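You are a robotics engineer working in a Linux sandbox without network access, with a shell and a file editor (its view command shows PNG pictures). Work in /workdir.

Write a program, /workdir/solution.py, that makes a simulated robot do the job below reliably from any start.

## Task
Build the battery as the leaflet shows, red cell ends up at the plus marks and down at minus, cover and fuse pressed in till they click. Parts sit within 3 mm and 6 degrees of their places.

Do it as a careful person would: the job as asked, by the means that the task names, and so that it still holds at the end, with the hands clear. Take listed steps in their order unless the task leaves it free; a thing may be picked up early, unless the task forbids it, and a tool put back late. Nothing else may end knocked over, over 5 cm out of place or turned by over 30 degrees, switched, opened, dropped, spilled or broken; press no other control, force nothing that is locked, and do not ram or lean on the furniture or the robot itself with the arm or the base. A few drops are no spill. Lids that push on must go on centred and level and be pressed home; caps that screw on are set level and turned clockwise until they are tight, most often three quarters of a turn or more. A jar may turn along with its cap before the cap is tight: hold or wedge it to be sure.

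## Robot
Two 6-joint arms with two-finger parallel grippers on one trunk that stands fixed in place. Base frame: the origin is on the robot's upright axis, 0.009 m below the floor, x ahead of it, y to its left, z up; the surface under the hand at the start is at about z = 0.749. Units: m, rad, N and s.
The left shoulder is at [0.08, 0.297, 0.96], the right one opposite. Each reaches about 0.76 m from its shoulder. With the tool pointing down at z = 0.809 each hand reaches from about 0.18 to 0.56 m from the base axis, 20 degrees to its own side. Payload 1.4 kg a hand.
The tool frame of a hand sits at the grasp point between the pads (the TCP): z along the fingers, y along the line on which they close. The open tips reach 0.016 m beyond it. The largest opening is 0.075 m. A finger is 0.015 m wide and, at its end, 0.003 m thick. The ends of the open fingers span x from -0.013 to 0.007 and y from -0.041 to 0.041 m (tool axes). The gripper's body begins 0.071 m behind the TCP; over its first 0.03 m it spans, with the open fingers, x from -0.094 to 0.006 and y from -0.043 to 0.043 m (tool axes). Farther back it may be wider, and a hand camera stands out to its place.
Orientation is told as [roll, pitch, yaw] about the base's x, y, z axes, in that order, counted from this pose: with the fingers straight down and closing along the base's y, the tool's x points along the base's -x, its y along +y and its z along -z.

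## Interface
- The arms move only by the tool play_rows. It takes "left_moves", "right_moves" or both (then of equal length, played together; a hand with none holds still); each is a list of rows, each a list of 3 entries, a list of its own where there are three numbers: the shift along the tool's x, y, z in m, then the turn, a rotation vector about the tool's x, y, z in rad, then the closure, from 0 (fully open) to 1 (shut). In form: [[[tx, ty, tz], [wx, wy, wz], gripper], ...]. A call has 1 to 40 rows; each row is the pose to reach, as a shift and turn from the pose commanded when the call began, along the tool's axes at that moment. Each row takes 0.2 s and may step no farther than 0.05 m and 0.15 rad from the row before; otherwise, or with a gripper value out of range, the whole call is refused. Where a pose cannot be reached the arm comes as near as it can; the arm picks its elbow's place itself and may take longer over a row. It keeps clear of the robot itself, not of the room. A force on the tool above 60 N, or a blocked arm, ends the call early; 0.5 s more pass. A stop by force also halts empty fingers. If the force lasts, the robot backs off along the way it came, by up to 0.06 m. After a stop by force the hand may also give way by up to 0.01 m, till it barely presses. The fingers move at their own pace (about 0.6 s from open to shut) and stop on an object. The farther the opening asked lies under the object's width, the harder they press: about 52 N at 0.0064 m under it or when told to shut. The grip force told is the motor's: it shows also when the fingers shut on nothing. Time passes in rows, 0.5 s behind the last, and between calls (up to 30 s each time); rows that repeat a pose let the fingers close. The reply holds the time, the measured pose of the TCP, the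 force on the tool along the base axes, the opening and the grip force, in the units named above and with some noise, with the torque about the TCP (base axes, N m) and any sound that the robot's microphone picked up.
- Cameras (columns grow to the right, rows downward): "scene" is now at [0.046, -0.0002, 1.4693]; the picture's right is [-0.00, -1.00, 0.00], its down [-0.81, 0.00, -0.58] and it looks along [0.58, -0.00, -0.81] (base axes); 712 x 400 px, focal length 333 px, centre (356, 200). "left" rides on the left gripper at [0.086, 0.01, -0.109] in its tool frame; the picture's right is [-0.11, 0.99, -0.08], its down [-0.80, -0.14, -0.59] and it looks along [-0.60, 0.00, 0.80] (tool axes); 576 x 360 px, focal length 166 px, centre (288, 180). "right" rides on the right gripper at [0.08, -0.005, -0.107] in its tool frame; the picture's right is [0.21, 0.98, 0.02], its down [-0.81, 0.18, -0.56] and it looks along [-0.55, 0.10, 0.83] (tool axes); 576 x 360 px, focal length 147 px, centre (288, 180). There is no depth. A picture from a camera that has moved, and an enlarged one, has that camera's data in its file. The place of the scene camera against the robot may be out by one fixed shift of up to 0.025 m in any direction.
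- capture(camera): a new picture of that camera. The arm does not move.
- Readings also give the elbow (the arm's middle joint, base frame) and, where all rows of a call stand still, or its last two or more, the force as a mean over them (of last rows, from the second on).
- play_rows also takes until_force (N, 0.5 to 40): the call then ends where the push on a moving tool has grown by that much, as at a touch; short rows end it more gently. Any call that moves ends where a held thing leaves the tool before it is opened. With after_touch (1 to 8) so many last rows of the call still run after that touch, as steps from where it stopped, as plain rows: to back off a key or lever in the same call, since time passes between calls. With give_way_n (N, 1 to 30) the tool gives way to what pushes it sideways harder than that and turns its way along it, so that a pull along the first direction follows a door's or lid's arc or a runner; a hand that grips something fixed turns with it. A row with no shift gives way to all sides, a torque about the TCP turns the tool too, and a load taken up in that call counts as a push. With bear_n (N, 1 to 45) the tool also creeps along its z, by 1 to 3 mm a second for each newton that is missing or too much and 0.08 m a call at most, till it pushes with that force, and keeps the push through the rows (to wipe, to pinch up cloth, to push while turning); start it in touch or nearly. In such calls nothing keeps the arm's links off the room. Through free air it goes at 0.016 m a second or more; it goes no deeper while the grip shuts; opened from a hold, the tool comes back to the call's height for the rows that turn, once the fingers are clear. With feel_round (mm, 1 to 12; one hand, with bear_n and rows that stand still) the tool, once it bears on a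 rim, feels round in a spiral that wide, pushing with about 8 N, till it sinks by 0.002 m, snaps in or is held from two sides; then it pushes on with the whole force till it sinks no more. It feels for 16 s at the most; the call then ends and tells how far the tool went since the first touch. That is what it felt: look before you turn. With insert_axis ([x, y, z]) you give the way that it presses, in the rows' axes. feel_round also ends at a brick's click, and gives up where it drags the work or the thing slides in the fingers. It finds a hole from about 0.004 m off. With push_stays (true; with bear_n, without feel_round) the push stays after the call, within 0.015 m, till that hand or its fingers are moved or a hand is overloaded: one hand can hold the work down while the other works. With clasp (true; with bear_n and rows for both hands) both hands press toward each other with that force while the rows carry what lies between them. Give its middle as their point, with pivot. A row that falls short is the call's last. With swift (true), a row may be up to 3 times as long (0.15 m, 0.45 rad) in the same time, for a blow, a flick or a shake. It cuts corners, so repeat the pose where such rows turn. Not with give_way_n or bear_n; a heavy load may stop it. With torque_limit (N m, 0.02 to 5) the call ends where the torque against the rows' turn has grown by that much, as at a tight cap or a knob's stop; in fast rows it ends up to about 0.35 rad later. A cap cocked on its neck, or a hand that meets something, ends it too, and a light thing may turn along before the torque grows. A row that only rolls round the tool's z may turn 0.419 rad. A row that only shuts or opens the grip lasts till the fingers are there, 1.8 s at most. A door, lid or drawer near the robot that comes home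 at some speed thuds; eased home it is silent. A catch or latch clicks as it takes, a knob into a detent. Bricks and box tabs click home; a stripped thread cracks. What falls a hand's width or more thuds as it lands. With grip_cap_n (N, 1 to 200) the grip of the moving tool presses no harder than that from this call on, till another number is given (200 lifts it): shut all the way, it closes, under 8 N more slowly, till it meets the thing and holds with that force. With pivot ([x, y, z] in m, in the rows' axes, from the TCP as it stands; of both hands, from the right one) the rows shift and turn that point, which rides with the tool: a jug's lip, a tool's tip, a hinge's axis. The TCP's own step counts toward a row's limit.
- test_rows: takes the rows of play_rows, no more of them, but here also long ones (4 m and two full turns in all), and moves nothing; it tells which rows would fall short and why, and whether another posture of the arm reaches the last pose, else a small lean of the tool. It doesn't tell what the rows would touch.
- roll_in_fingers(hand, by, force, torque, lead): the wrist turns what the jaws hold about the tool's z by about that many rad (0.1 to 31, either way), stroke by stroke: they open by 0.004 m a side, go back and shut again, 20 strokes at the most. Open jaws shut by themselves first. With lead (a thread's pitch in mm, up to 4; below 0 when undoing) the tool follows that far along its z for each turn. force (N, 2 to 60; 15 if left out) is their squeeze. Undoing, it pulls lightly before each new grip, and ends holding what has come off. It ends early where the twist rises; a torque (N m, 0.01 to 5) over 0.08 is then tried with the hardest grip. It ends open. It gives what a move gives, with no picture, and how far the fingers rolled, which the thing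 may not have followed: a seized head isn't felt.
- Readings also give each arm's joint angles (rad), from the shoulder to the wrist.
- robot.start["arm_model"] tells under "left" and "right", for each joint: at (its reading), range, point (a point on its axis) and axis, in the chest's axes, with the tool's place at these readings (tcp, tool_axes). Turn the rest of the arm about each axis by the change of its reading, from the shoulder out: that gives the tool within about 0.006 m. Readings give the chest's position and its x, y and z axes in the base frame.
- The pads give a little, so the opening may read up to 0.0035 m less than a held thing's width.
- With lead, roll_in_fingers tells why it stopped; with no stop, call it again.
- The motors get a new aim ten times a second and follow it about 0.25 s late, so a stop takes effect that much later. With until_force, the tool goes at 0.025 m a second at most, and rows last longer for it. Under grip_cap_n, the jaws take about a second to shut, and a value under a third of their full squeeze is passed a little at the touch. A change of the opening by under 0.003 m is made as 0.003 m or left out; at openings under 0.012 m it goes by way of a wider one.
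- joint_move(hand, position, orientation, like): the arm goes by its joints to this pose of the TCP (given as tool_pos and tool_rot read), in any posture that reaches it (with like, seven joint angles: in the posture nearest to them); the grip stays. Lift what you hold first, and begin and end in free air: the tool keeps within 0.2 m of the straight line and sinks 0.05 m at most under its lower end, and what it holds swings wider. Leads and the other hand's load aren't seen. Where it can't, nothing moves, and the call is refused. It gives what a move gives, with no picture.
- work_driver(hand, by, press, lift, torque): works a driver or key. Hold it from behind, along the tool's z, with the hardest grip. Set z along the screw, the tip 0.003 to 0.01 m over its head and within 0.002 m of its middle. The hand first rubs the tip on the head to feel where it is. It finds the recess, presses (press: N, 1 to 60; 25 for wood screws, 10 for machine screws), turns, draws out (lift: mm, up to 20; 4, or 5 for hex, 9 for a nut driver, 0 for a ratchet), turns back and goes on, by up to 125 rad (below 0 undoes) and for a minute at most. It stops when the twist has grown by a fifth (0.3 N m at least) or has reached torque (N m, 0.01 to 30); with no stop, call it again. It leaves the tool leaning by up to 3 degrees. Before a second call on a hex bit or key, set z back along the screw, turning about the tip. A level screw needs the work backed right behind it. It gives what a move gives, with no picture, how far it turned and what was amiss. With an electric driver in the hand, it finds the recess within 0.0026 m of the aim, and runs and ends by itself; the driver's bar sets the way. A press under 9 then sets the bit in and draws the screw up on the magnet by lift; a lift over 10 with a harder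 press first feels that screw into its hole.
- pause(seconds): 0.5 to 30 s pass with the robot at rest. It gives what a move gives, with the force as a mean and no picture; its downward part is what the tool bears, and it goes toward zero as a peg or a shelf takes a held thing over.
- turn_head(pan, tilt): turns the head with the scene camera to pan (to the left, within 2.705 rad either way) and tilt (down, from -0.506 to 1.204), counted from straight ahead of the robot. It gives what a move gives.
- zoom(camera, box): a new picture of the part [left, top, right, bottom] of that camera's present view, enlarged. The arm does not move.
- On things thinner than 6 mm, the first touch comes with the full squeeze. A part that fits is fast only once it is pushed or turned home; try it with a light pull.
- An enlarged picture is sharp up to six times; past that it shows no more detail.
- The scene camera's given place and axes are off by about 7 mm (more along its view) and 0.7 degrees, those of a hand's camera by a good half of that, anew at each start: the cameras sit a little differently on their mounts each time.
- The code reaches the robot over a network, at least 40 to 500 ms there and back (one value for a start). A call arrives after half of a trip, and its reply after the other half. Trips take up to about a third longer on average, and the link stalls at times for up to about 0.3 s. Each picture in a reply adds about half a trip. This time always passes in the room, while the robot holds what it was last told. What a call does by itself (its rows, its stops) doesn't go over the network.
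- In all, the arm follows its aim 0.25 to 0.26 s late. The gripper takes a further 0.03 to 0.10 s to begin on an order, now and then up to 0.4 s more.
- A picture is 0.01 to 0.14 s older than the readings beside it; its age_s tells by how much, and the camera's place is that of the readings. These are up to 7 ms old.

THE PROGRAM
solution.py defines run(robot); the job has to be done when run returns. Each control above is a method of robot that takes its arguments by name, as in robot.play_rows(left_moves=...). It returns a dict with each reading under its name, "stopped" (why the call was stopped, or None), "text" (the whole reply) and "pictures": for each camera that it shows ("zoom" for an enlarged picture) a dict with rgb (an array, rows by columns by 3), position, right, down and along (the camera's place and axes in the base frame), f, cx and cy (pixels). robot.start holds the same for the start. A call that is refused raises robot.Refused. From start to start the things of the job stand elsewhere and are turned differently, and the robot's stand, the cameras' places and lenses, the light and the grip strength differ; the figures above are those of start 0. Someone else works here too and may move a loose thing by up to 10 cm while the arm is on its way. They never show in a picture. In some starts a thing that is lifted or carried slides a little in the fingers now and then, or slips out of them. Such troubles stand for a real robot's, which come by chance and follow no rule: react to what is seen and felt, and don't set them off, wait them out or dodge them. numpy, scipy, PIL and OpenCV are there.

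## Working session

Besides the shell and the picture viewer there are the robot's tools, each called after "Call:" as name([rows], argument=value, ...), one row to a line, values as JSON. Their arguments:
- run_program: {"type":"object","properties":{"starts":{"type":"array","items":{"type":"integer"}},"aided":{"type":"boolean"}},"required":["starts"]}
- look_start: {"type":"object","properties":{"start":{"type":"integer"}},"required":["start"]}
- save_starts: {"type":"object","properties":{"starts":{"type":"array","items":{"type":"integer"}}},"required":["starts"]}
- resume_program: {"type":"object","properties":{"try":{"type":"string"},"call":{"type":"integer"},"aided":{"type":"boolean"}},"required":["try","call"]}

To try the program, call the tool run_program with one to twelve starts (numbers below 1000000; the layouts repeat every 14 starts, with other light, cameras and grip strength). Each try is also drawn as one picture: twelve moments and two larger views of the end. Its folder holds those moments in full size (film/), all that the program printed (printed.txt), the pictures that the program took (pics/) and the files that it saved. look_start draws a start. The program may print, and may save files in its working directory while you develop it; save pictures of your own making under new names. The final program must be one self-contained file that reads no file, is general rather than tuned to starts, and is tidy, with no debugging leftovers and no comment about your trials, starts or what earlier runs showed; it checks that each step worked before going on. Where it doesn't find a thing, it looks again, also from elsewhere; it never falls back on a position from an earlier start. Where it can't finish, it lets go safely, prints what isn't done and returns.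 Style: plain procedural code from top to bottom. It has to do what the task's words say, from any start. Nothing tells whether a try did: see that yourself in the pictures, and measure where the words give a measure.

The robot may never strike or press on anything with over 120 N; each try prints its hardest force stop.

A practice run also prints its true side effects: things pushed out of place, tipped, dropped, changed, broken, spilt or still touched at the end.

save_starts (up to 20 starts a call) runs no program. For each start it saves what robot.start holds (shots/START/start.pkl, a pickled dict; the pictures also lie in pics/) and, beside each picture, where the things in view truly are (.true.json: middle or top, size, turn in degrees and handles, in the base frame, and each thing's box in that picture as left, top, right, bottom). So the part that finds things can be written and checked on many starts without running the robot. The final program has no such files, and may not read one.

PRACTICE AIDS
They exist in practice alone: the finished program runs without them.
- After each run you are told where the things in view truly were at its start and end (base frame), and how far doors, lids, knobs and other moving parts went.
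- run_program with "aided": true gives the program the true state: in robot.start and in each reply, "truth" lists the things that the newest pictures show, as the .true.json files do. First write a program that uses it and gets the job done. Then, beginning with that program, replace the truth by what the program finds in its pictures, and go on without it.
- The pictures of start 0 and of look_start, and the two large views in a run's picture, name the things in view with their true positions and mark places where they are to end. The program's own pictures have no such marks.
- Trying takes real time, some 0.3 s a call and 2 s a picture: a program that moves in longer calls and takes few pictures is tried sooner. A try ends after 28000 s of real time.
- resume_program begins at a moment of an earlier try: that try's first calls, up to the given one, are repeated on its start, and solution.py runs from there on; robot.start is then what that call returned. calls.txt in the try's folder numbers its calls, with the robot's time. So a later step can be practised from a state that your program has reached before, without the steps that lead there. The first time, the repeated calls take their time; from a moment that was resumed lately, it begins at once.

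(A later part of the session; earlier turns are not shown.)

```bash
cd /workdir && cat src/9_job.py && cat src/2_motion.py
```

```text
# ---------------------------------------------------------------- the job

WORKING_DISTANCE = 0.38
CLICKING = ("cover", "fuse")


def build_order(robot):
    """The leaflet's steps as (kind, seat on the board): back row, then front row, each with its plus marks first."""
    view, redness = look_at(robot, "scene", at(KIT["board"], (LABEL_U, 0, 0))), []
    for u, v in POCKETS:
        r, g, _ = np.median(sample(view["image"], project(view, at(KIT["board"], circle(LABEL_U + u, v, 0.7, 7)[None, :, :3])))[0], axis=0)
        redness.append((r - g) / (r + g + 1))
    plus = [(k % 2 == 1) == (np.median(redness[1::2]) > np.median(redness[::2])) for k in range(len(POCKETS))]
    order = sorted(range(len(POCKETS)), key=lambda k: (-POCKETS[k][0], not plus[k]))
    return ([("cell", ((*POCKETS[k], SEATS["cell"][0]), FLAT if plus[k] else UPSIDE_DOWN)) for k in order]
            + [(kind, ((0, 0, SEATS[kind][0]), FLAT)) for kind in ("spacer", "contact board", "cover", "fuse")])


def seat_pose(kind, seat):
    if kind == "fuse":
        cover = built("cover")[0]["pose"]
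        return at(cover, (0, 0, SOCKET_TOP - SEATS[kind][1])), rz(heading(cover[1][:, 0]))
    return at(KIT["board"], seat[0]), KIT["board"][1] @ seat[1]


def look_from_elsewhere(robot):
    """Seeks the missing parts all over the table, and with the hands' cameras behind what hides them from the head."""
    take_stock(robot, wide=True)
    for hand, side in SIDE.items():
        if any(map(missing, SOLIDS)):
            ARM[hand]["opening"] = FULL_OPENING
            travel(robot, hand, (at(KIT["board"], (70, -40 * side, 200)), tool_axes(-1.3 * side, 0.5)))
            views = [look(robot, hand, at(KIT["board"], corners((-60, v - 90, 0), (170, v + 90, 0)))) for v in (0, 170 * side)]
            align_hand(views[0])
            seek_missing([dict(view, pose=views[0]["pose"]) for view in views], ())
            go_to_rest(robot, hand)


def look_closer(robot, part):
    """Has the part found afresh, with a near picture from a hand."""
    middle = middle_of(part)
    hand = "left" if middle[1] > 0 else "right"
    watch(robot, hand, np.r_[middle[:2], KIT["board"][0][2] + 0.1])
    KIT["near_views"] = close_views(robot, [hand], part, middle)
    go_to_rest(robot, hand)
    forget(part)


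def plan_step(kind, seat):
    """The next pick and place for this step. What lies loose on the battery is taken first."""
    pose, parts = seat_pose(kind, seat), [part for part in KIT["loose"] if part["kind"] == kind]
    parts = [part for part in parts if part["pose"][1][2, 2] * pose[1][2, 2] > -0.5] or parts * (not missing(kind))
    stray = next((part for part in KIT["loose"] if over_battery(middle_of(part), 5)), None)
    if stray and not any(part is stray for part in parts):
        return plan_move(stray, None, True)
    if kind == "fuse":
        pose = at(pose, FUSE_LEANING[0]), pose[1] @ FUSE_LEANING[1]
    drops = {"cell": [(0, 0), (0.006, 0.3), (0.013, 0.6)], "fuse": [(0.004, 0), (0.0052, 1)]}.get(kind, [(0, 0), (0.003, 1)])
    goal = stand(height_maps(others(stray)), kind, pose, drops, SEATS[kind][1] * KIT["scale"] + 0.015)
    for regrasp in (False, True):
        plans = list(filter(None, [plan_move(part, goal, regrasp) for part in ([stray] if stray else parts)]))
        if any(plan["cost"] < 9 for plan in plans):
            break
    return min(plans, key=lambda plan: plan["cost"], default=None)


def carry_out(robot, plan):
    """One pick and place, from rest to rest. Tells if the part was left at its seat."""
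    hand, part, at_seat = plan["hand"], plan["part"], False
    print("PLAN", part["kind"], hand, round(plan["cost"], 1), plan["last"], plan["drop"], plan["number"], round(plan["grasp"]["width"], 3), within(KIT["board"], plan["from"][0]).round(), within(KIT["board"], plan["to"][0]).round())  # DEV
    worked = take(robot, plan)
    if worked and not plan["last"]:
        put_down(robot, plan)
    elif worked:
        worked = insert(robot, plan)
        if part["kind"] == "fuse":
            go_to_rest(robot, OTHER[hand])
        at_seat = worked or not holding(hand, plan["grasp"])
        if at_seat:
            print("let go", worked, ARM[hand]["width"])  # DEV
            let_go(robot, hand, plan["grasp"]["opening"])
        else:
            put_aside(robot, plan)
    if not worked:
        KIT["failed"].append((part["kind"], hand, plan["number"]))
    go_to_rest(robot, hand)
    return at_seat


def height_over_seat(robot, part, seat):
    """How high (mm) the part stands over its seat; None if it isn't there, and infinite if it is askew."""
    (entry, enough), fuse = SEATS[part["kind"]][1::2], part["kind"] == "fuse"
    part["pose"] = seat
    views = close_views(robot, ("scene", *SIDE), part, middle_of(part))
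    if not refit(views, part, STANDING_PROUD, odds=1.3):
        poses = [shifted(seat, rise * KIT["scale"] * UP) for rise in np.linspace(0, entry, 4 + int(entry / 12))]
        start_from_best(views, part, poses + fuse * [(poses[2][0], seat[1] @ rx(lean)) for lean in (-0.45, 0.45)], ASKEW)
        if not refit(views, part, ASKEW):
            return None
    off, axis = within(seat, part["pose"][0]), part["pose"][1][:, 2] @ seat[1]
    print("SEATED", part["kind"], off.round(1), np.degrees(np.arcsin(axis[:2])).round(1))  # DEV
    upright = np.all(np.abs(axis[:2]) < ((0.25, 0.6) if fuse else 0.06))
    return (part["pose"][0] - seat[0])[2] / KIT["scale"] if upright and norm(off[:2]) < 2.7 + fuse and abs(off[2]) < enough + 1.5 else np.inf


def settle(robot, part, seat):
    """Checks the loose part in its seat and presses it home where that is needed. If it is home, it counts as built."""
    clicking = part["kind"] in CLICKING
    for presses in range(4):
        height = height_over_seat(robot, part, seat)
        if height is None or height == np.inf:
            break
        if height < 1.8 and (not clicking or KIT["clicks"] or presses == 3):
            forget(part)
            KIT["built"].append(dict(part, seat=seat, silent=clicking and not KIT["clicks"]))
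            KIT.update(failed=[], clicks=0)
            return True
        if presses < 3:
            press_home(robot, part, (55 if clicking else 15) + 15 * min(presses, 1))
    print("The", part["kind"], "is not in its seat.")
    part["propped"] = True
    return False


def check_stack(robot):
    """After a mishap, sees whether the parts that only lie on the cells are still in their seats."""
    while KIT["built"] and KIT["built"][-1]["kind"] in ON_RAILS:
        part = KIT["built"].pop()
        height = height_over_seat(robot, part, part["seat"])
        if height is not None and height < 1.8:
            KIT["built"].append(part)
            return
        KIT["loose"].append(part)


def start_up(robot):
    """Finds the kit board and calibrates by it. Tells if that worked."""
    renew_aims(robot)
    glide(robot, {hand: [rest_angles(hand)] for hand in SIDE})
    for pan, tilt in ((-0.1, 1.0), (0.2, 0.9), (-0.4, 0.9), (0.0, 1.15)):
        robot.turn_head(pan=pan, tilt=tilt)
        KIT["camera"] = camera_pose(robot.capture(camera="scene")["pictures"]["scene"])
        views = find_board(robot) and survey(robot, False)
        if views:
            seek_missing(views, (), SEARCH_ORDER[:3])
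            sight_fingers(robot)
            return sight_board(robot) or (find_board(robot) and sight_board(robot))
    return False


def clear_the_way(robot, goal):
    """Puts on the board the loose parts that it would run into on its way to the goal."""
    for _ in range(5):
        take_stock(robot)
        reach = within(KIT["board"], goal[0])[0]
        strays = [part for part in KIT["loose"] if not on_board(middle_of(part))
                  and np.all(np.abs(within(KIT["board"], middle_of(part))[:2] - (reach / 2, 0)) < (175 + abs(reach) / 2, 315))]
        plan = next(filter(None, (plan_move(part, None, True) for part in strays)), None)
        if plan is None:
            return
        carry_out(robot, plan)


def move_board(robot, goal):
    """Slides the board to the goal. Tells if it is there."""
    for _ in range(3):
        clear_the_way(robot, goal)
        slide_board(robot, goal)
        print("BOARD", ((KIT["board"][0] - goal[0]) * 1000).round(1), np.degrees(turn_vector(KIT["board"][1] @ goal[1].T)).round(1))  # DEV
        if norm((KIT["board"][0] - goal[0])[:2]) < 0.012:
            return True
    return False


def try_step(robot, kind, seat):
    """One move toward having a part of this kind in this seat. Tells if there was any to make."""
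    if not take_stock(robot):
        return False
    pose = seat_pose(kind, seat)
    for part in KIT["loose"]:
        if part["kind"] == kind and norm(part["pose"][0] - pose[0]) < 0.006 and part["pose"][1][:, 2] @ pose[1][:, 2] > 0.8:
            if settle(robot, part, pose):
                return True
    plan = plan_step(kind, seat)
    if not plan:
        for part in [part for part in KIT["loose"] if part["kind"] == kind][:1]:
            look_closer(robot, part)
        look_from_elsewhere(robot)
        plan = plan_step(kind, seat)
    if plan and not (carry_out(robot, plan) and settle(robot, plan["part"], pose)) and plan["last"]:
        check_stack(robot)
    return bool(plan)


def build(robot):
    """Takes the leaflet's steps in turn, as far as they can be done. Gives those that are left."""
    steps, done, tries = build_order(robot), len(KIT["built"]), 0
    while len(KIT["built"]) < len(steps) and tries < 12:
        dev_save(len(KIT["built"]))  # DEV
        tries += 1 if try_step(robot, *steps[len(KIT["built"])]) else 5
        if len(KIT["built"]) > done:
            done, tries = len(KIT["built"]), 0
    return steps[len(KIT["built"]):]


def do_job(robot):
    """Gives a list of what is not done."""
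    if not start_up(robot):
        return ["the kit board was not found, and nothing is built"]
    KIT["home"] = home = KIT["board"]
    dev_save("start")  # DEV
    move_board(robot, shifted(home, home[1][:, 0] * (WORKING_DISTANCE - home[0][0])))
    sight_board(robot)
    KIT["clicks"] = 0
    left = [kind for kind, _ in build(robot)]
    faults = [f"{left.count(kind)} x {kind} to be built in" for kind in SOLIDS if kind in left]
    faults += ["no click was heard from the " + part["kind"] for part in KIT["built"] if part["silent"]]
    dev_save("built")  # DEV
    if not move_board(robot, home):
        faults.append("the kit board is not quite back in its place")
    return faults


def run(robot):
    set_up(robot)
    try:
        faults = do_job(robot)
    except robot.Refused as refusal:
        faults = [f"only {len(KIT['built'])} parts are built in, since the robot refused a call ({refusal})"]
        for hand, arm in ARM.items():
            let_go(robot, hand, min(arm["width"] + 0.014, FULL_OPENING) * 1000)
    print("Not done: " + "; ".join(faults) + "." if faults else "The battery is built.")
# ---------------------------------------------------------------- moving

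def take_readings(reply):
    KIT["clicks"] += any(sound in str(reply.get("heard")) for sound in ("click", "snap"))
    for hand, arm in ARM.items():
        R = Rotation.from_euler("xyz", reply[hand + "_tool_rot"]).as_matrix() @ DOWN
        arm["q"] = inverse(hand, (np.array(reply[hand + "_tool_pos"]), R))
        arm["width"] = reply[hand + "_width"]
        arm["force"] = np.array(reply[hand + "_wrist_force"])


def set_up(robot):
    KIT.clear()
    KIT.update(scale=0.001, f=robot.start["pictures"]["scene"]["f"], board=(WORK_HEIGHT * UP, np.eye(3)),
               loose=[], built=[], failed=[], clicks=0)
    for hand in SIDE:
        model, picture = robot.start["arm_model"][hand], robot.start["pictures"][hand]
        pose = np.add(model["tcp"], robot.start["chest position"]), Rotation.from_matrix(model["tool_axes"]).as_matrix().T
        ARM[hand] = {"aim": inverse(hand, pose), "opening": FULL_OPENING, "f": picture["f"],
                     "mount": compose(invert(pose), camera_pose(picture)), "errors": np.zeros(15),
                     "local": np.zeros(6), "moves": np.zeros(6), "tips": [], "sightings": [],
                     "lag": np.array([0.006, 0.003, 0.0175, 0.02, 0.018, 0.0145]),
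                     "sag": np.array([0, 0.004, 0.003, 0, 0, 0])}
    take_readings(robot.start)


def joint_lag(hand, q):
    """How far friction keeps each joint behind its aim."""
    return ARM[hand]["lag"] + [0, 0.0027 * abs(weight_torques(q)[1]), 0, 0, 0, 0]


def renew_aims(robot):
    """Gives each arm an absolute aim, from which the relative rows can be counted. Any stop resets both."""
    for hand, arm in ARM.items():
        arm["aim"] = arm["q"]
        for rise in (0.0, 0.01, 0.03):
            p, R = shifted(forward(hand, np.clip(arm["q"], JOINT_LOW - 0.04, JOINT_HIGH + 0.04)), rise * UP)
            try:
                take_readings(robot.joint_move(hand=hand, position=p.tolist(),
                                               orientation=Rotation.from_matrix(R @ DOWN).as_euler("xyz").tolist()))
            except robot.Refused:
                continue
            arm["aim"] = inverse(hand, (p, R))
            break


def play(robot, aims):
    """Plays a list of joint aims for one or both hands. Tells if they ran to their end."""
    poses = {hand: [forward(hand, ARM[hand]["aim"])] for hand in aims}
    for row in zip(*aims.values()):
        ends = {hand: (poses[hand][-1], forward(hand, np.clip(q, JOINT_LOW - [0, 0, 0.15, 0.045, 0.07, 0.07], JOINT_HIGH + 0.045)))
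                for hand, q in zip(aims, row)}
        n = 1 + int(max(max(norm(b[0] - a[0]) / 0.049, norm(turn_vector(a[1].T @ b[1])) / 0.148) for a, b in ends.values()))
        for hand, (a, b) in ends.items():
            poses[hand] += [between(a, b, (i + 1) / n) for i in range(n)]
    for first in range(0, len(next(iter(poses.values()))) - 1, 40):
        moves = {}
        for hand, path in poses.items():
            closure = float(np.clip(1 - ARM[hand]["opening"] / FULL_OPENING, 0, 1))
            part = path[first + 1:first + 41]
            steps = [compose(invert(path[first]), pose) for pose in part]
            moves[hand + "_moves"] = [[p.tolist(), turn_vector(R).tolist(), closure] for p, R in steps]
            ARM[hand]["aim"] = inverse(hand, part[-1])
        try:
            reply = robot.play_rows(**moves)
            take_readings(reply)
        except robot.Refused as refusal:
            reply = {"stopped": str(refusal) or "refused"}
        if reply["stopped"] or "out of reach" in reply["text"]:
            print("A move was stopped:", reply["stopped"] or "out of reach")
            renew_aims(robot)
            return False
    return True


def lead_friction(hand, path):
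    """Aims that make the joints follow the path in spite of their friction, and each joint's last way."""
    arm = ARM[hand]
    path = np.array(path)
    ways, aims = np.zeros_like(path), path.copy()
    for j, least in enumerate((0.0015, 0.004, 0.004, 0.003, 0.003, 0.003)):
        way, mark = 0.0, path[0, j]
        for k in range(1, len(path)):
            if way * (path[k, j] - mark) > 0:
                mark = path[k, j]
            else:
                ahead = path[k:, j] - mark
                far = ahead[np.abs(ahead) > least]
                if len(far) and np.sign(far[0]) != way and np.abs(ahead[:2]).max() > least:
                    way = np.sign(far[0])
                    aims[k, j] = mark + way * max(abs(ahead[0]), min(1.5 * (way * ahead).max(), 3 * least))
            ways[k, j] = way
    ways[0] = ways[1]
    aims = [q + way * joint_lag(hand, q) - arm["sag"] for q, way in zip([*aims, path[-1]], [*ways, ways[-1]])]
    return aims + aims[-1:], ways[-1]


def glide(robot, routes, speed=0.2, free=True):
    """Takes one or both hands smoothly along lists of motor angles. In free air the friction is learnt."""
    routes = {hand: np.array([ARM[hand]["q"], *route]) for hand, route in routes.items()}
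    lengths = {}
    for hand, route in routes.items():
        poses = [forward(hand, q) for q in route]
        lengths[hand] = np.cumsum([0] + [max(norm(b[0] - a[0]), 0.33 * norm(turn_vector(a[1].T @ b[1])), 1e-6)
                                         for a, b in zip(poses, poses[1:])])
    n = 1 + int(max(s[-1] for s in lengths.values()) / (0.2 * speed))
    pace = np.ones(n) if n < 2 else np.r_[0.5, np.ones(n - 1), 0.6, 0.25]
    share = np.r_[0, np.cumsum(pace) / pace.sum()]
    aims, ways, paths = {}, {}, {}
    for hand, route in routes.items():
        paths[hand] = np.array([np.interp(share * lengths[hand][-1], lengths[hand], column) for column in route.T]).T
        aims[hand], ways[hand] = lead_friction(hand, paths[hand])
    if not play(robot, aims):
        return False
    for hand, path in paths.items():
        arm = ARM[hand]
        ran = free & (np.abs(path[-1] - path[max(0, len(path) - 5)]) > 0.02)
        error = np.clip(arm["q"] - path[-1], -0.012, 0.012) * ran * np.maximum(0.07, 1 / (arm["moves"] + 3))
        arm["lag"] -= error * ways[hand]
        arm["sag"] += error * [0.3, 1, 1, 0.7, 0.3, 0.3]
        arm["moves"] += ran
        print("glide", hand, ((arm["q"] - path[-1]) * 1000).round(), ((forward(hand, arm["q"])[0] - forward(hand, path[-1])[0]) * 1000).round(1), ways[hand], arm["force"], arm["width"])  # DEV
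    return True


def straight(hand, poses):
    """Motor angles along straight lines from the present pose through the given ones."""
    route = []
    for a, b in zip([true_pose(hand), *poses], poses):
        n = 1 + int(max(norm(b[0] - a[0]) / 0.02, norm(turn_vector(a[1].T @ b[1])) / 0.15))
        route += [np.clip(motor_angles(hand, between(a, b, (i + 1) / n)), JOINT_LOW, JOINT_HIGH) for i in range(n)]
    return route


def move(robot, hand, *poses, speed=0.1, free=True):
    return glide(robot, {hand: straight(hand, poses)}, speed, free)


def set_opening(robot, hand, opening):
    ARM[hand]["opening"] = opening
    play(robot, {hand: [ARM[hand]["aim"]] * 3})
    return ARM[hand]["width"]


def rest_pose(hand):
    """Beside the board, with the hand's camera looking over it from under the fingers."""
    return np.array([0.31, 0.44 * SIDE[hand], 0.99]), tool_axes(-0.65 * SIDE[hand], 0.62)


def rest_angles(hand):
    return motor_angles(hand, rest_pose(hand))


def shortfall(hand, goal, points):
    """What points of the tool lack of their places at the goal, and how each joint moves them."""
    p, R = true_pose(hand)
    return goal[0] - p + points @ (goal[1] - R).T, np.array([jacobian(hand, ARM[hand]["q"], point)[:3] for point in points])


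def trim(robot, hand, goal, points, tolerance):
    """Turns the wrist till a swing of the shoulder alone would bring the points to the goal. Tells if any turn was needed.

    Small moves of all joints at once are not precise; the wrist's alone are.
    """
    for attempt in range(7):
        miss, J = shortfall(hand, goal, points)
        swing = J[:, :2, 1] / J[:, 2, 1].mean()
        miss = (miss[:, :2] - swing * miss[:, 2].mean()).ravel() / np.sqrt(len(points))
        J = (J[:, :2, 3:] - swing[..., None] * J[:, 2, 3:].mean(0)).reshape(-1, 3) / np.sqrt(len(points))
        step = np.linalg.solve(J.T @ J + np.diag([1e-4, 1e-4, 2e-4]), J.T @ miss)
        step = np.sign(step) * np.maximum(np.abs(step), 0.0031) * (np.abs(step) * np.linalg.norm(J, axis=0) > 0.5 * tolerance)
        print("trim", hand, round(norm(miss) * 1000, 2), (step * 1000).round(1), (ARM[hand]["q"] * 1000).round(1))  # DEV
        if norm(miss) < tolerance * (1 + 0.1 * attempt) or not step.any():
            break
        if not play(robot, {hand: lead_friction(hand, [ARM[hand]["q"], ARM[hand]["q"] + np.r_[0, 0, 0, step]])[0]}):
            break
    return attempt > 0


def strain(hand, force, point=TIP):
    """How far the joints' aims must lie ahead for the point of the tool to push with this force."""
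    return jacobian(hand, inverse(hand, true_pose(hand)), point)[:3].T @ force / JOINT_STIFFNESS


def bear(robot, hand, force, point=TIP, rub=0.0, aside=0.0):
    """Pushes down with so many newtons; if asked, also rubbing round with a sideways force, or with a steady one."""
    arm = ARM[hand]
    aim = arm["q"] - arm["sag"] + strain(hand, aside - force * UP, point)
    aims = list(np.linspace(arm["aim"], aim, 5)[1:])
    if rub:
        aims += [aim + rub * min(1, (20 - k) / 6) * (strain(hand, rz(k)[:, 0], point) + [0, 0, 0, 0, 0, 0.02 * np.sin(0.6 * k)]) for k in range(21)]
    return play(robot, {hand: aims})
```

```bash
cd /workdir && cat src/7_plan.py && cat src/5_shapes.py
```

```text
# ---------------------------------------------------------------- planning

MAP_CORNER, MAP_SIZE = np.array([0.0, -0.75]), (900, 1500)
CLEARANCES = ((1, np.inf), (2, 8.0), (4, 2.5), (7, 0.8), (12, 0.2))    # what it costs to come nearer than so many mm
TRUNK = [corners((-0.1, -0.6, 0.0), (0.165, 0.6, 0.88)), corners((-0.1, -0.4, 0.0), (0.135, 0.4, 0.99))]
SPARE_SPOTS = [(75, 185), (75, 130), (88, 60), (88, 0), (88, -60), (-90, -115), (-60, -110), (-95, -240),
               (-100, -92), (-103, -30), (-120, 60)]


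def map_cells(points):
    return np.clip(np.round((points[:, :2] - MAP_CORNER) * 1000).astype(np.int32), 0, np.subtract(MAP_SIZE, 1))


def height_maps(parts):
    """The heights of all that is in the way, on a millimetre grid, widened by each of the clearances."""
    heights = np.full(MAP_SIZE, KIT["board"][0][2] - KIT["scale"] * BOARD_THICKNESS, np.float32)
    leaflet = at(KIT["home"], block(230, 0, 70, 200, 0, 300))
    for solid in sorted(fixtures() + solids_of(parts) + [leaflet] + TRUNK, key=lambda solid: solid[:, 2].max()):
        cv2.fillConvexPoly(heights, cv2.convexHull(map_cells(solid)[:, ::-1].astype(np.int32)), solid[:, 2].max())
    return [cv2.dilate(heights, cv2.getStructuringElement(cv2.MORPH_ELLIPSE, (2 * r + 1,) * 2)) for r, _ in CLEARANCES]


def crowding(maps, pose, cloud):
    """What it costs to have these points, given in the frame of the pose, so near to other things."""
    points = pose[0] + cloud @ pose[1].T
    (i, j), z, worst = map_cells(points).T, points[:, 2] + 0.001, 0.0
    for heights, (_, cost) in zip(maps[::-1], CLEARANCES[::-1]):
        under = heights[i, j] > z
        if not under.any():
            break
        i, j, z, worst = i[under], j[under], z[under], cost
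    return worst


def skin(solid, step):
    """Points all over a convex solid."""
    points = [solid]
    for a, b, c in solid[ConvexHull(solid).simplices]:
        n = 1 + int(max(norm(b - a), norm(c - a), norm(c - b)) / step)
        i, j = np.triu_indices(n + 1)
        points.append(a + np.outer(i / n, b - a) + np.outer(1 - j / n, c - a))
    points = np.vstack(points)
    return points[np.unique(np.round(points / step), axis=0, return_index=True)[1]]


@functools.lru_cache(maxsize=None)
def gripper_cloud(hand, opening):
    """Points on the gripper, in the tool's frame, at an opening in whole millimetres."""
    solids = gripper_solids(hand, opening / 1000)
    return np.vstack([skin(s, 0.002) for s in solids[:2]] + [skin(s, 0.007) for s in solids[2:4]]
                     + [skin(s + 0.003 * np.sign(s - s.mean(0)), 0.011) for s in solids[4:]])


def part_cloud(kind):
    return np.vstack([skin(solid, 5.0) for solid in SOLIDS[kind]]) * KIT["scale"]


def backed(pose, distance=0.012):
    """The tool drawn back along its fingers."""
    return shifted(pose, -distance * pose[1][:, 2])


def grasp(point, axes, pad, width, cost=0.0, spare=14, aside=0.0):
    """A grasp in the part's frame, with the given point of the pads (tool frame, m) at the part's point (mm)."""
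    width, pose = width * KIT["scale"], (np.multiply(point, KIT["scale"]) - axes @ pad, axes)
    return {"pose": pose, "approach": shifted(backed(pose), aside), "width": width, "cost": cost,
            "opening": round(min(1000 * width + spare, 1000 * FULL_OPENING))}


def mid_pad(depth):
    """The middle of the pads, so many millimetres from their ends."""
    return TIP + np.array([0, 0, -depth]) / 1000


def pad_corner(axes, way):
    """The end of the pads that reaches farthest that way."""
    return TIP + np.array([6.2 * np.clip(6 * axes[:, 0] @ way, -1, 1), 0, 0]) / 1000


def leaning(bearing, degrees):
    return [tool_axes(bearing, np.radians(lean)) for lean in degrees]


def grasps_from_behind(width, depth, places, leans):
    return [grasp(UPSIDE_DOWN @ [0, v, -depth], UPSIDE_DOWN @ R, pad_corner(R, -UP), width, 3, 18)
            for v in places for R in leaning(np.pi / 2, leans)]


def grasps_of(kind):
    upright, across = (-20, -10, 0, 10, 20, 30, 40), np.pi / 2
    if kind == "cell":
        return ([grasp(end @ [0, 0, 32.5 - down], end @ R, mid_pad(depth), 18, cost)
                 for end in (FLAT, UPSIDE_DOWN) for down, depth, cost in ((7, 5.5, 0.6), (12, 9, 0.0))
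                 for R in leaning(0, (-50, -44, -15, 0, 10, 20, 30, 40, 52, 58))]
                + [grasp((0, 0, 0), R, mid_pad(6), 18) for R in leaning(0, (-120, -90, -60, 60, 90, 120))]
                + [grasp(end @ [0, 0, z], end @ R, mid_pad(4), 18, 6, 8) for end in (FLAT, UPSIDE_DOWN) for z in (-26, -13, 0, 13, 26)
                   for R in leaning(0, (72, 90, 108, 128))]
                + [grasp((0, 0, 0), ON_END @ DOWN, mid_pad(depth), 64.4, 10 - depth, 10) for depth in (2, -4)])
    if kind == "spacer":
        return ([grasp((0, v, 7), R, mid_pad(4.5), 47, abs(v) / 30) for v in (0, -22, 22, -42, 42) for R in leaning(across, upright)]
                + grasps_from_behind(47, 7.5, (-35, -10, 15), (0, 25, 50, 53)))
    if kind == "contact board":
        return ([grasp(4 * R[:, 2] * [1, 1, 0] + [0, 0, 2.6], R, pad_corner(R, -UP), width)
                 for bearing, width in ((0, 32), (across, 16)) for R in leaning(bearing, upright)]
                + grasps_from_behind(42, 6.5, (-35, -10, 15), (0, 25, 50, 53)))
    if kind == "cover":
        return ([grasp((0, 0, COVER_TOP - 14), R, mid_pad(9), 53, 0, 16) for R in leaning(across, upright)]
                + [grasp((0, v, COVER_TOP - 14), R, mid_pad(9), 53, 3, 16) for v in (-44, 44) for R in leaning(across, (-45, 0, 25, 50))]
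                + [grasp(4 * R[:, 2] * [1, 1, 0] + [0, 0, COVER_TOP + 1.0], R, pad_corner(R, -UP), 26.2, 1.5, aside=0.011 * (1 + R[2, 2]) * UP)
                   for R in leaning(0, (-41, -36, 0, 15, 30, 45, 52, 58, 70, 80, 89))]
                + [grasp((-21, 0, COVER_TOP / 2), ON_SIDE.T @ R, mid_pad(7), COVER_TOP, 4, 10)
                   for bearing in (-across, across) for R in leaning(bearing, upright)]
                + grasps_from_behind(53, 24, (-38, 0), (-40, 0, 25, 50)))
    flat = (56, 60, 75, 90, 105, 120, 130, 138, -42, -50, -60, -75, -90, -105, -120, -124)
    return ([grasp((2.4 * np.sign(R[0, 2]), 0, np.interp(R[2, 2], (-0.5, 0, 0.75), (17.3, 13, 9.6))), R,
                   pad_corner(R, (np.sign(R[0, 2]), 0, 0)), 18.8, 0, 12) for R in leaning(0, flat)]
            + [grasp((2.4, 0, 9.45), ON_SIDE.T @ R, pad_corner(R, -UP), 18.9, 3, 12)
               for bearing in (-across, across) for R in leaning(bearing, (-10, 0, 10))]
            + [grasp((0, 0, 14), R, mid_pad(4), 18.8, 0, 12) for R in leaning(0, (-15, 0, 15, 30, 160, 180, 200))]
            + [grasp((0, 0, 6), R, pad_corner(R, UP), 15.1, 2, 12) for R in leaning(0, (146, 160, 180, 200, 215, 228, 234))]
            + [grasp((0, 0, 14), R, mid_pad(3), 4.6, 6) for R in leaning(across, (-142, -40, 0, 55, 128))])


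def twins(kind, pose):
    """The poses in which the part looks the same as in this one."""
    n = 24 if kind == "cell" else 2
    return [(pose[0], pose[1] @ rz(2 * np.pi * k / n)) for k in range(n)]


def pose_cost(maps, hand, pose, opening, rise=0.025):
    """How awkward it is to bring the tool to this pose; infinite where it can't be done."""
    if pose[1][2, 2] > -0.45:
        return np.inf
    q = motor_angles(hand, pose)
    margin = joint_margin(q)
    if margin > 0.02:
        margin = min(margin, joint_margin(motor_angles(hand, shifted(pose, rise * UP))))
    if margin <= 0.02:
        return np.inf
    cloud = gripper_cloud(hand, opening)
    cost = crowding(maps, pose, cloud)
    if cost < np.inf:
        cost = max(cost, crowding(maps, backed(pose), cloud))
    return cost + 0.05 / margin + 3 * (1 + pose[1][2, 2]) + 0.3 * (q[4] ** 2 + q[5] ** 2)


def stand(maps, kind, pose, drops, rise=0.025):
    """For each hand and grasp, the best way to hold the part in this pose: (cost, twin, height of letting go)."""
    table = {}
    for hand, (k, hold) in itertools.product(SIDE, enumerate(grasps_of(kind))):
        ways = []
        for twin in twins(kind, pose):
            tool = compose(twin, hold["pose"])
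            if abs(tool[1][2, 1]) < 0.4 and tool[1][2, 2] < -0.45 and joint_margin(inverse(hand, tool)) > -0.1:
                ways += [(pose_cost(maps, hand, shifted(tool, drop * UP), hold["opening"], rise - drop) + price, twin, drop)
                         for drop, price in drops]
        best = min(ways, key=lambda way: way[0], default=(np.inf,))
        if best[0] < np.inf:
            table[hand, k] = (best[0] + hold["cost"] / 2 + 0.5 * KIT["failed"].count((kind, hand, k)) ** 2, *best[1:])
    return table


def spare_poses(maps, part):
    """Free places on the board, in sight of the head, where the part can be put down to be taken afresh."""
    kind, cloud, poses = part["kind"], part_cloud(part["kind"]), []
    middle = SOLIDS[kind][0].mean(0)
    faces = {"cell": [FLAT, UPSIDE_DOWN, ON_SIDE], "cover": [FLAT, ON_SIDE], "fuse": [ON_SIDE, UPSIDE_DOWN]}.get(kind, [FLAT])
    if flipped(part):
        faces += [UPSIDE_DOWN] if kind in ON_RAILS else [UPSIDE_DOWN, ON_END]
    unseen = hidden(KIT["camera"][0], at(KIT["board"], [(u - 20, v, 0) for u, v in SPARE_SPOTS]), solids_of(others(part)))
    for (u, v), face in itertools.product(np.array(SPARE_SPOTS)[~unseen], faces):
        for angle in np.radians(np.arange(0, 360 if abs(face[2, 2]) < 0.5 else 30 if kind == "cell" else 180, 45 if kind == "cell" else 30)):
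            R = KIT["board"][1] @ rz(angle) @ face
            pose = at((at(KIT["board"], (u, v, resting_height(kind, face))), R), -middle), R
            if crowding(maps, pose, cloud) < 0.5:
                poses.append(pose)
    return poses


def toppling(maps, kind, poses):
    """The table of ways to stand a flat part on its end so that, when let go, it tips into one of these poses."""
    table = {}
    for pose, end in itertools.product(poses, (-1, 1)):
        hinge, R = np.array([0, -end * SOLIDS[kind][0][:, 1].max(), 0]), rx(1.2 * end)
        for key, way in stand(maps, kind, (at(pose, hinge - R @ hinge), pose[1] @ R), [(0, 0)]).items():
            table[key] = min(way, table.get(key, way), key=lambda way: way[0])
    return table


def best_link(a, b):
    """The cheapest hand and grasp that serve in both tables: (cost, key)."""
    return min(((a[key][0] + b[key][0], key) for key in a if key in b), default=(np.inf, None))


def plan_move(part, goal, regrasp):
    """The first pick and place on the cheapest way to the goal's table, or, with no goal, to a free place."""
    kind, maps = part["kind"], height_maps(others(part))
    spare, turn_over = spare_poses(maps, part) if regrasp else [], goal is not None and kind in ON_RAILS and flipped(part)
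    if turn_over:
        goal = toppling(maps, kind, [pose for pose in spare if pose[1][2, 2] > 0])
    drops = [(0, 0), (0.007, 3)] if kind == "fuse" else [(0, 0)]
    tables = [stand(maps, kind, part["pose"], [(0, 0)]), goal or {}] + [stand(maps, kind, pose, drops) for pose in spare]
    best, open_ends = {0: (0.0, None, None)}, [0]
    while open_ends:
        i = min(open_ends, key=lambda n: best[n][0])
        open_ends.remove(i)
        if i == 1 or (i and goal is None):
            cost, j, (hand, k) = best[i]
            return {"cost": cost, "part": part, "hand": hand, "number": k, "grasp": grasps_of(kind)[k], "from": tables[0][hand, k][1],
                    "to": tables[j][hand, k][1], "drop": tables[j][hand, k][2], "last": j == 1 and not turn_over}
        picks = {key: way for key, way in tables[i].items() if not way[2]}
        for j in range(1, len(tables)):
            cost, key = best_link(picks, tables[j])
            if best[i][0] + cost + 2 < best.get(j, (np.inf,))[0]:
                best[j] = (best[i][0] + cost + 2, *(best[i][1:] if i else (j, key)))
                open_ends += [j] * (j not in open_ends)
    return None


# ---------------------------------------------------------------- shapes

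# A part's y runs along the battery and its z points up as it is built in; a cell's z points to its red end.

def prism(x, y, radius, low, high):
    return np.vstack([circle(x, y, z, radius, 12)[:, :3] for z in (low, high)])


def block(x, y, dx, dy, low, high):
    return corners((x - dx, y - dy, low), (x + dx, y + dy, high))


BOARD_THICKNESS, HANDLE_V, HANDLE_TOP = 12.0, 289.0, 36.0
COVER_TOP, SOCKET_TOP = 69.5, 77.5
BOARD = block(0, 0, 140, 300, -BOARD_THICKNESS, 0)
FIXTURES = ([block(0, 0, 23.5, 56.5, 0, BASE_TOP), block(0, 0, 26.5, 59.5, 0, 17.5), block(0, 0, 33, 66, 0, 6),
             block(0, 64, 8, 5, 0, 14), block(-100, -180, 6, 13, 0, 8), BOARD]
            + [block(0, v, 58, 5, HANDLE_TOP - 8, HANDLE_TOP) for v in (-HANDLE_V, HANDLE_V)]
            + [block(u, v, 25, 4, 0, 8) for u in (-20, 70) for v in (-146, -234)]
            + [prism(u, v + 50 * k, 13, 0, 13.5) for u, v, n in ((-110, 105, 4), (-65, 130, 3), (-20, 105, 3)) for k in range(n)])
SOLIDS = {"cell": [prism(0, 0, 9, -32.2, 32.2)],
          "spacer": [block(0, 0, 23.5, 56.5, 0, 10.5), prism(0, 33, 2, 10.5, 17.5), prism(0, -33, 2, 10.5, 17.5)],
          "contact board": [block(0, 0, 21, 54, 0, 1.6), block(0, 0, 8, 16, 1.6, 10.6)],
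          "cover": [block(0, 0, 26.5, 59.5, 0, COVER_TOP), block(0, 0, 6.15, 13.1, COVER_TOP, SOCKET_TOP)],
          "fuse": [block(0, 0, 2.3, 9.4, 7, 18.9), block(0, 4.8, 0.45, 2.6, 0, 7), block(0, -4.8, 0.45, 2.6, 0, 7)]}
# For each kind: the height of its origin when built in, and how much higher it begins to engage,
# clears all that is built before it, and is in far enough to be let go.
SEATS = {"cell": (36.6, 21.9, 65.0, 17.0), "spacer": (61.5, 8.0, 8.0, 3.5), "contact board": (72.0, 7.0, 7.0, 3.5),
         "cover": (18.0, 54.0, 66.0, 5.0), "fuse": (88.5, 7.0, 9.0, 5.5)}
# Let go upright in the mouth of its socket, the fuse would topple. So it goes in leaning, one blade first.
FUSE_LEANING = np.array([0.2, 3.3, 0]), rx(0.3)
TEAL, ORANGE, GREEN, BLUE = np.array([[-0.7, 0.7, 0], [0.8, -0.4, -0.4], [-0.5, 1, -0.5], [-0.4, -0.4, 0.8]])
ANY = np.zeros(3)


def outward(outline, eye, middle):
    """Turns the outline's directions so that, seen from the eye, the middle is on its inside."""
    sign = np.sign((np.cross(outline[:, 3:6], eye - outline[:, :3]) * (outline[:, :3] - middle)).sum(1))
    return np.c_[outline[:, :3], outline[:, 3:6] * sign[:, None], outline[:, 6:]]


def block_outline(solid, eye, step, change, creases=0, bevel=0.0):
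    """The block's silhouette, and its inner edges with so many steps from point to point."""
    ends, lines = (solid.min(0) + bevel, solid.max(0) - bevel), []
    facing = eye < ends[0], eye > ends[1]
    for axis, i, j in itertools.product(range(3), (0, 1), (0, 1)):
        a, b = (axis + 1) % 3, (axis + 2) % 3
        points, out = np.array(ends), np.zeros(3)
        points[:, a], points[:, b], out[a], out[b] = ends[i][a], ends[j][b], 2 * i - 1, 2 * j - 1
        across = np.cross(np.eye(3)[axis], eye - points[0])
        if facing[i][a] != facing[j][b]:
            lines.append(line(*(points + bevel * unit(across * (across @ out))), step, change))
        elif creases and facing[i][a]:
            lines.append(line(*(points + bevel * unit(out)), creases * step))
    return outward(np.vstack(lines), eye, solid.mean(0))


def cell_outline(eye):
    near_end, edge = np.sign(eye[2]), np.arccos(9 / max(norm(eye[:2]), 10))
    lines = []
    for side in (-1, 1):
        x, y, _ = rz(heading(eye) + side * edge) @ [9, 0, 0]
        lines += [line((x, y, -31), (x, y, 24), 3, -GREEN), line((x, y, 25), (x, y, 31.5), 3, TEAL)]
        rim = circle(0, 0, 32.25 * side, 8.75, 24, TEAL if side > 0 else -GREEN)
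        toward = rim[:, :2] @ eye[:2] > 0
        lines.append(rim[~toward if side == near_end and abs(eye[2]) > 32.5 else toward])
    band = circle(0, 0, 24.5, 9, 24, -TEAL)
    disc = circle(0, 0, 32.5 * near_end, 4.0 if near_end > 0 else 7.2, 16, -TEAL * near_end)
    return np.vstack([outward(np.vstack(lines), eye, np.zeros(3)), outward(disc, eye, (0, 0, 32.5 * near_end)),
                      outward(band[band[:, :2] @ unit(eye[:2]) > 2], eye, (0, 0, -1000))])


def part_outline(part, eye):
    """The edges that the part shows to an eye at this place in its own frame."""
    kind, solids = part["kind"], SOLIDS[part["kind"]]
    if kind == "cell":
        return cell_outline(eye)
    if kind == "spacer":
        hole = (10.5, 6.15, 10, (1, 0, -0.5)) if eye[2] > 5 else (0, 9.6, 10, (-1, 0, 0.5))
        return np.vstack([block_outline(solids[0], eye, 4, -ORANGE)] + [circle(u, v, *hole) for u, v in POCKETS])
    if kind == "contact board":
        return np.vstack([block_outline(solids[0], eye, 3, -GREEN), block_outline(solids[1], eye, 3, (0, 1, 0))]
                         + [rectangle(u, v, 1.7, 3.8, 8.2, 5, GREEN) for u in (-14.6, 14.6) for v in range(-40, 41, 20)])
    if kind == "cover":
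        outline = np.vstack([block_outline(solids[0], eye, 4, ANY, 1.5, 1.5), block_outline(solids[1], eye, 2, ANY, 1),
                             rectangle(0, 0, SOCKET_TOP, 2.0, 9.0, 2, BRIGHTER)])
        on_ledge = np.abs(within(KIT["board"], at(part["pose"], outline[:, :3])) - SEATS[kind][0] * UP) < (30, 63, 4)
        return outline[~on_ledge.all(1)]
    metal = (-1, 0, 0.5) if 0 < within(KIT["board"], part["pose"][0])[2] < 5 else ANY
    return np.vstack([block_outline(solids[0], eye, 1.5, -BLUE)] + [block_outline(s, eye, 1.5, metal) for s in solids[1:]])


def solids_of(parts):
    return [at(part["pose"], solid) for part in parts for solid in SOLIDS[part["kind"]]]


def fixtures(sunk=0.0):
    return [at(KIT["board"], solid - sunk * UP) for solid in FIXTURES]


def others(part):
    return [other for other in KIT["loose"] + KIT["built"] if other is not part]


def built(kind):
    return [part for part in KIT["built"] if part["kind"] == kind]


def finger(side, opening, sections):
    return np.array([(x, side * (opening / 2 + y), z) for z, low, high, thick in sections for x in (low, high) for y in (0, thick)])


def gripper_solids(hand, opening):
    """The fingers, the body and the camera, in the tool's frame."""
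    sections = [(TIP[2], -0.0065, 0.006, 0.003), (-0.012, -0.034, 0.007, 0.008), (-0.055, -0.095, 0.008, 0.024), (-0.075, -0.095, 0.008, 0.026)]
    camera, axes = ARM[hand]["mount"]
    return ([finger(side, opening, piece) for piece in (sections[:2], sections[1:]) for side in (-1, 1)]
            + [corners((-0.095, -0.046, -0.18), (0.008, 0.046, -0.064)), camera + corners((-0.013, -0.013, -0.025), (0.013, 0.013, 0)) @ axes.T])


def hand_solids(hand, pose):
    return [pose[0] + solid @ pose[1].T for solid in gripper_solids(hand, ARM[hand]["width"])]


def arm_solids(hand, camera):
    """What of this arm can stand in the way of that camera."""
    q, solids = ARM[hand]["q"], hand_solids(hand, true_pose(hand))
    if camera == hand:
        return solids[:-1]
    joint = shoulder(hand)
    for length, angle in ((UPPER_ARM, q[1]), (FOREARM, q[1] + q[2] - CRANK), (WRIST, q[1:4].sum())):
        axes = rz(q[0]) @ ry(angle)
        solids.append(joint + corners((-0.045, -0.045, -0.04), (0.045, 0.045, length + 0.04)) @ axes.T)
        joint = joint + length * axes[:, 2]
    return solids


def hidden(eye, points, solids, behind=False):
    """Which points have one of the convex solids between them and the eye, or also behind them."""
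    rays = eye - points
    rays /= np.linalg.norm(rays, axis=1, keepdims=True)
    out = np.zeros(len(points), bool)
    for solid in solids:
        if np.linalg.norm(np.cross(solid.mean(0) - points, rays), axis=1).min() > norm(np.ptp(solid, axis=0)) * 0.7:
            continue
        hull = ConvexHull(solid)
        planes, bevel = hull.equations, max(2e-4, 0.008 * np.cbrt(hull.volume))
        rate = rays @ planes[:, :3].T + 1e-12
        t = -(points @ planes[:, :3].T + planes[:, 3] + bevel) / rate
        enter, leave = np.where(rate < 0, t, -1).max(1), np.where(rate > 0, t, 9).min(1)
        out |= (leave > enter) & (behind | (leave > 0)) & (enter < np.linalg.norm(eye - points, axis=1))
    return out


def middle_of(part):
    return at(part["pose"], SOLIDS[part["kind"]][0].mean(0))


def on_board(points):
    return np.all(np.abs(within(KIT["board"], points)[..., :2]) < (140, 300), axis=-1)


def over_battery(points, margin=0):
    return np.all(np.abs(within(KIT["board"], points)[..., :2]) < (26 + margin, 59 + margin), axis=-1)


def floor_height(points, in_pocket=False):
    """The height of the battery, the board or the table under these points."""
    battery = BASE_TOP - in_pocket * SEATS["cell"][1]
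    for part in KIT["built"][len(POCKETS) - 1:]:
        battery = SEATS[part["kind"]][0] + SOLIDS[part["kind"]][0][:, 2].max()
    return KIT["board"][0][2] + KIT["scale"] * (battery * over_battery(points) - BOARD_THICKNESS * ~on_board(points))
```

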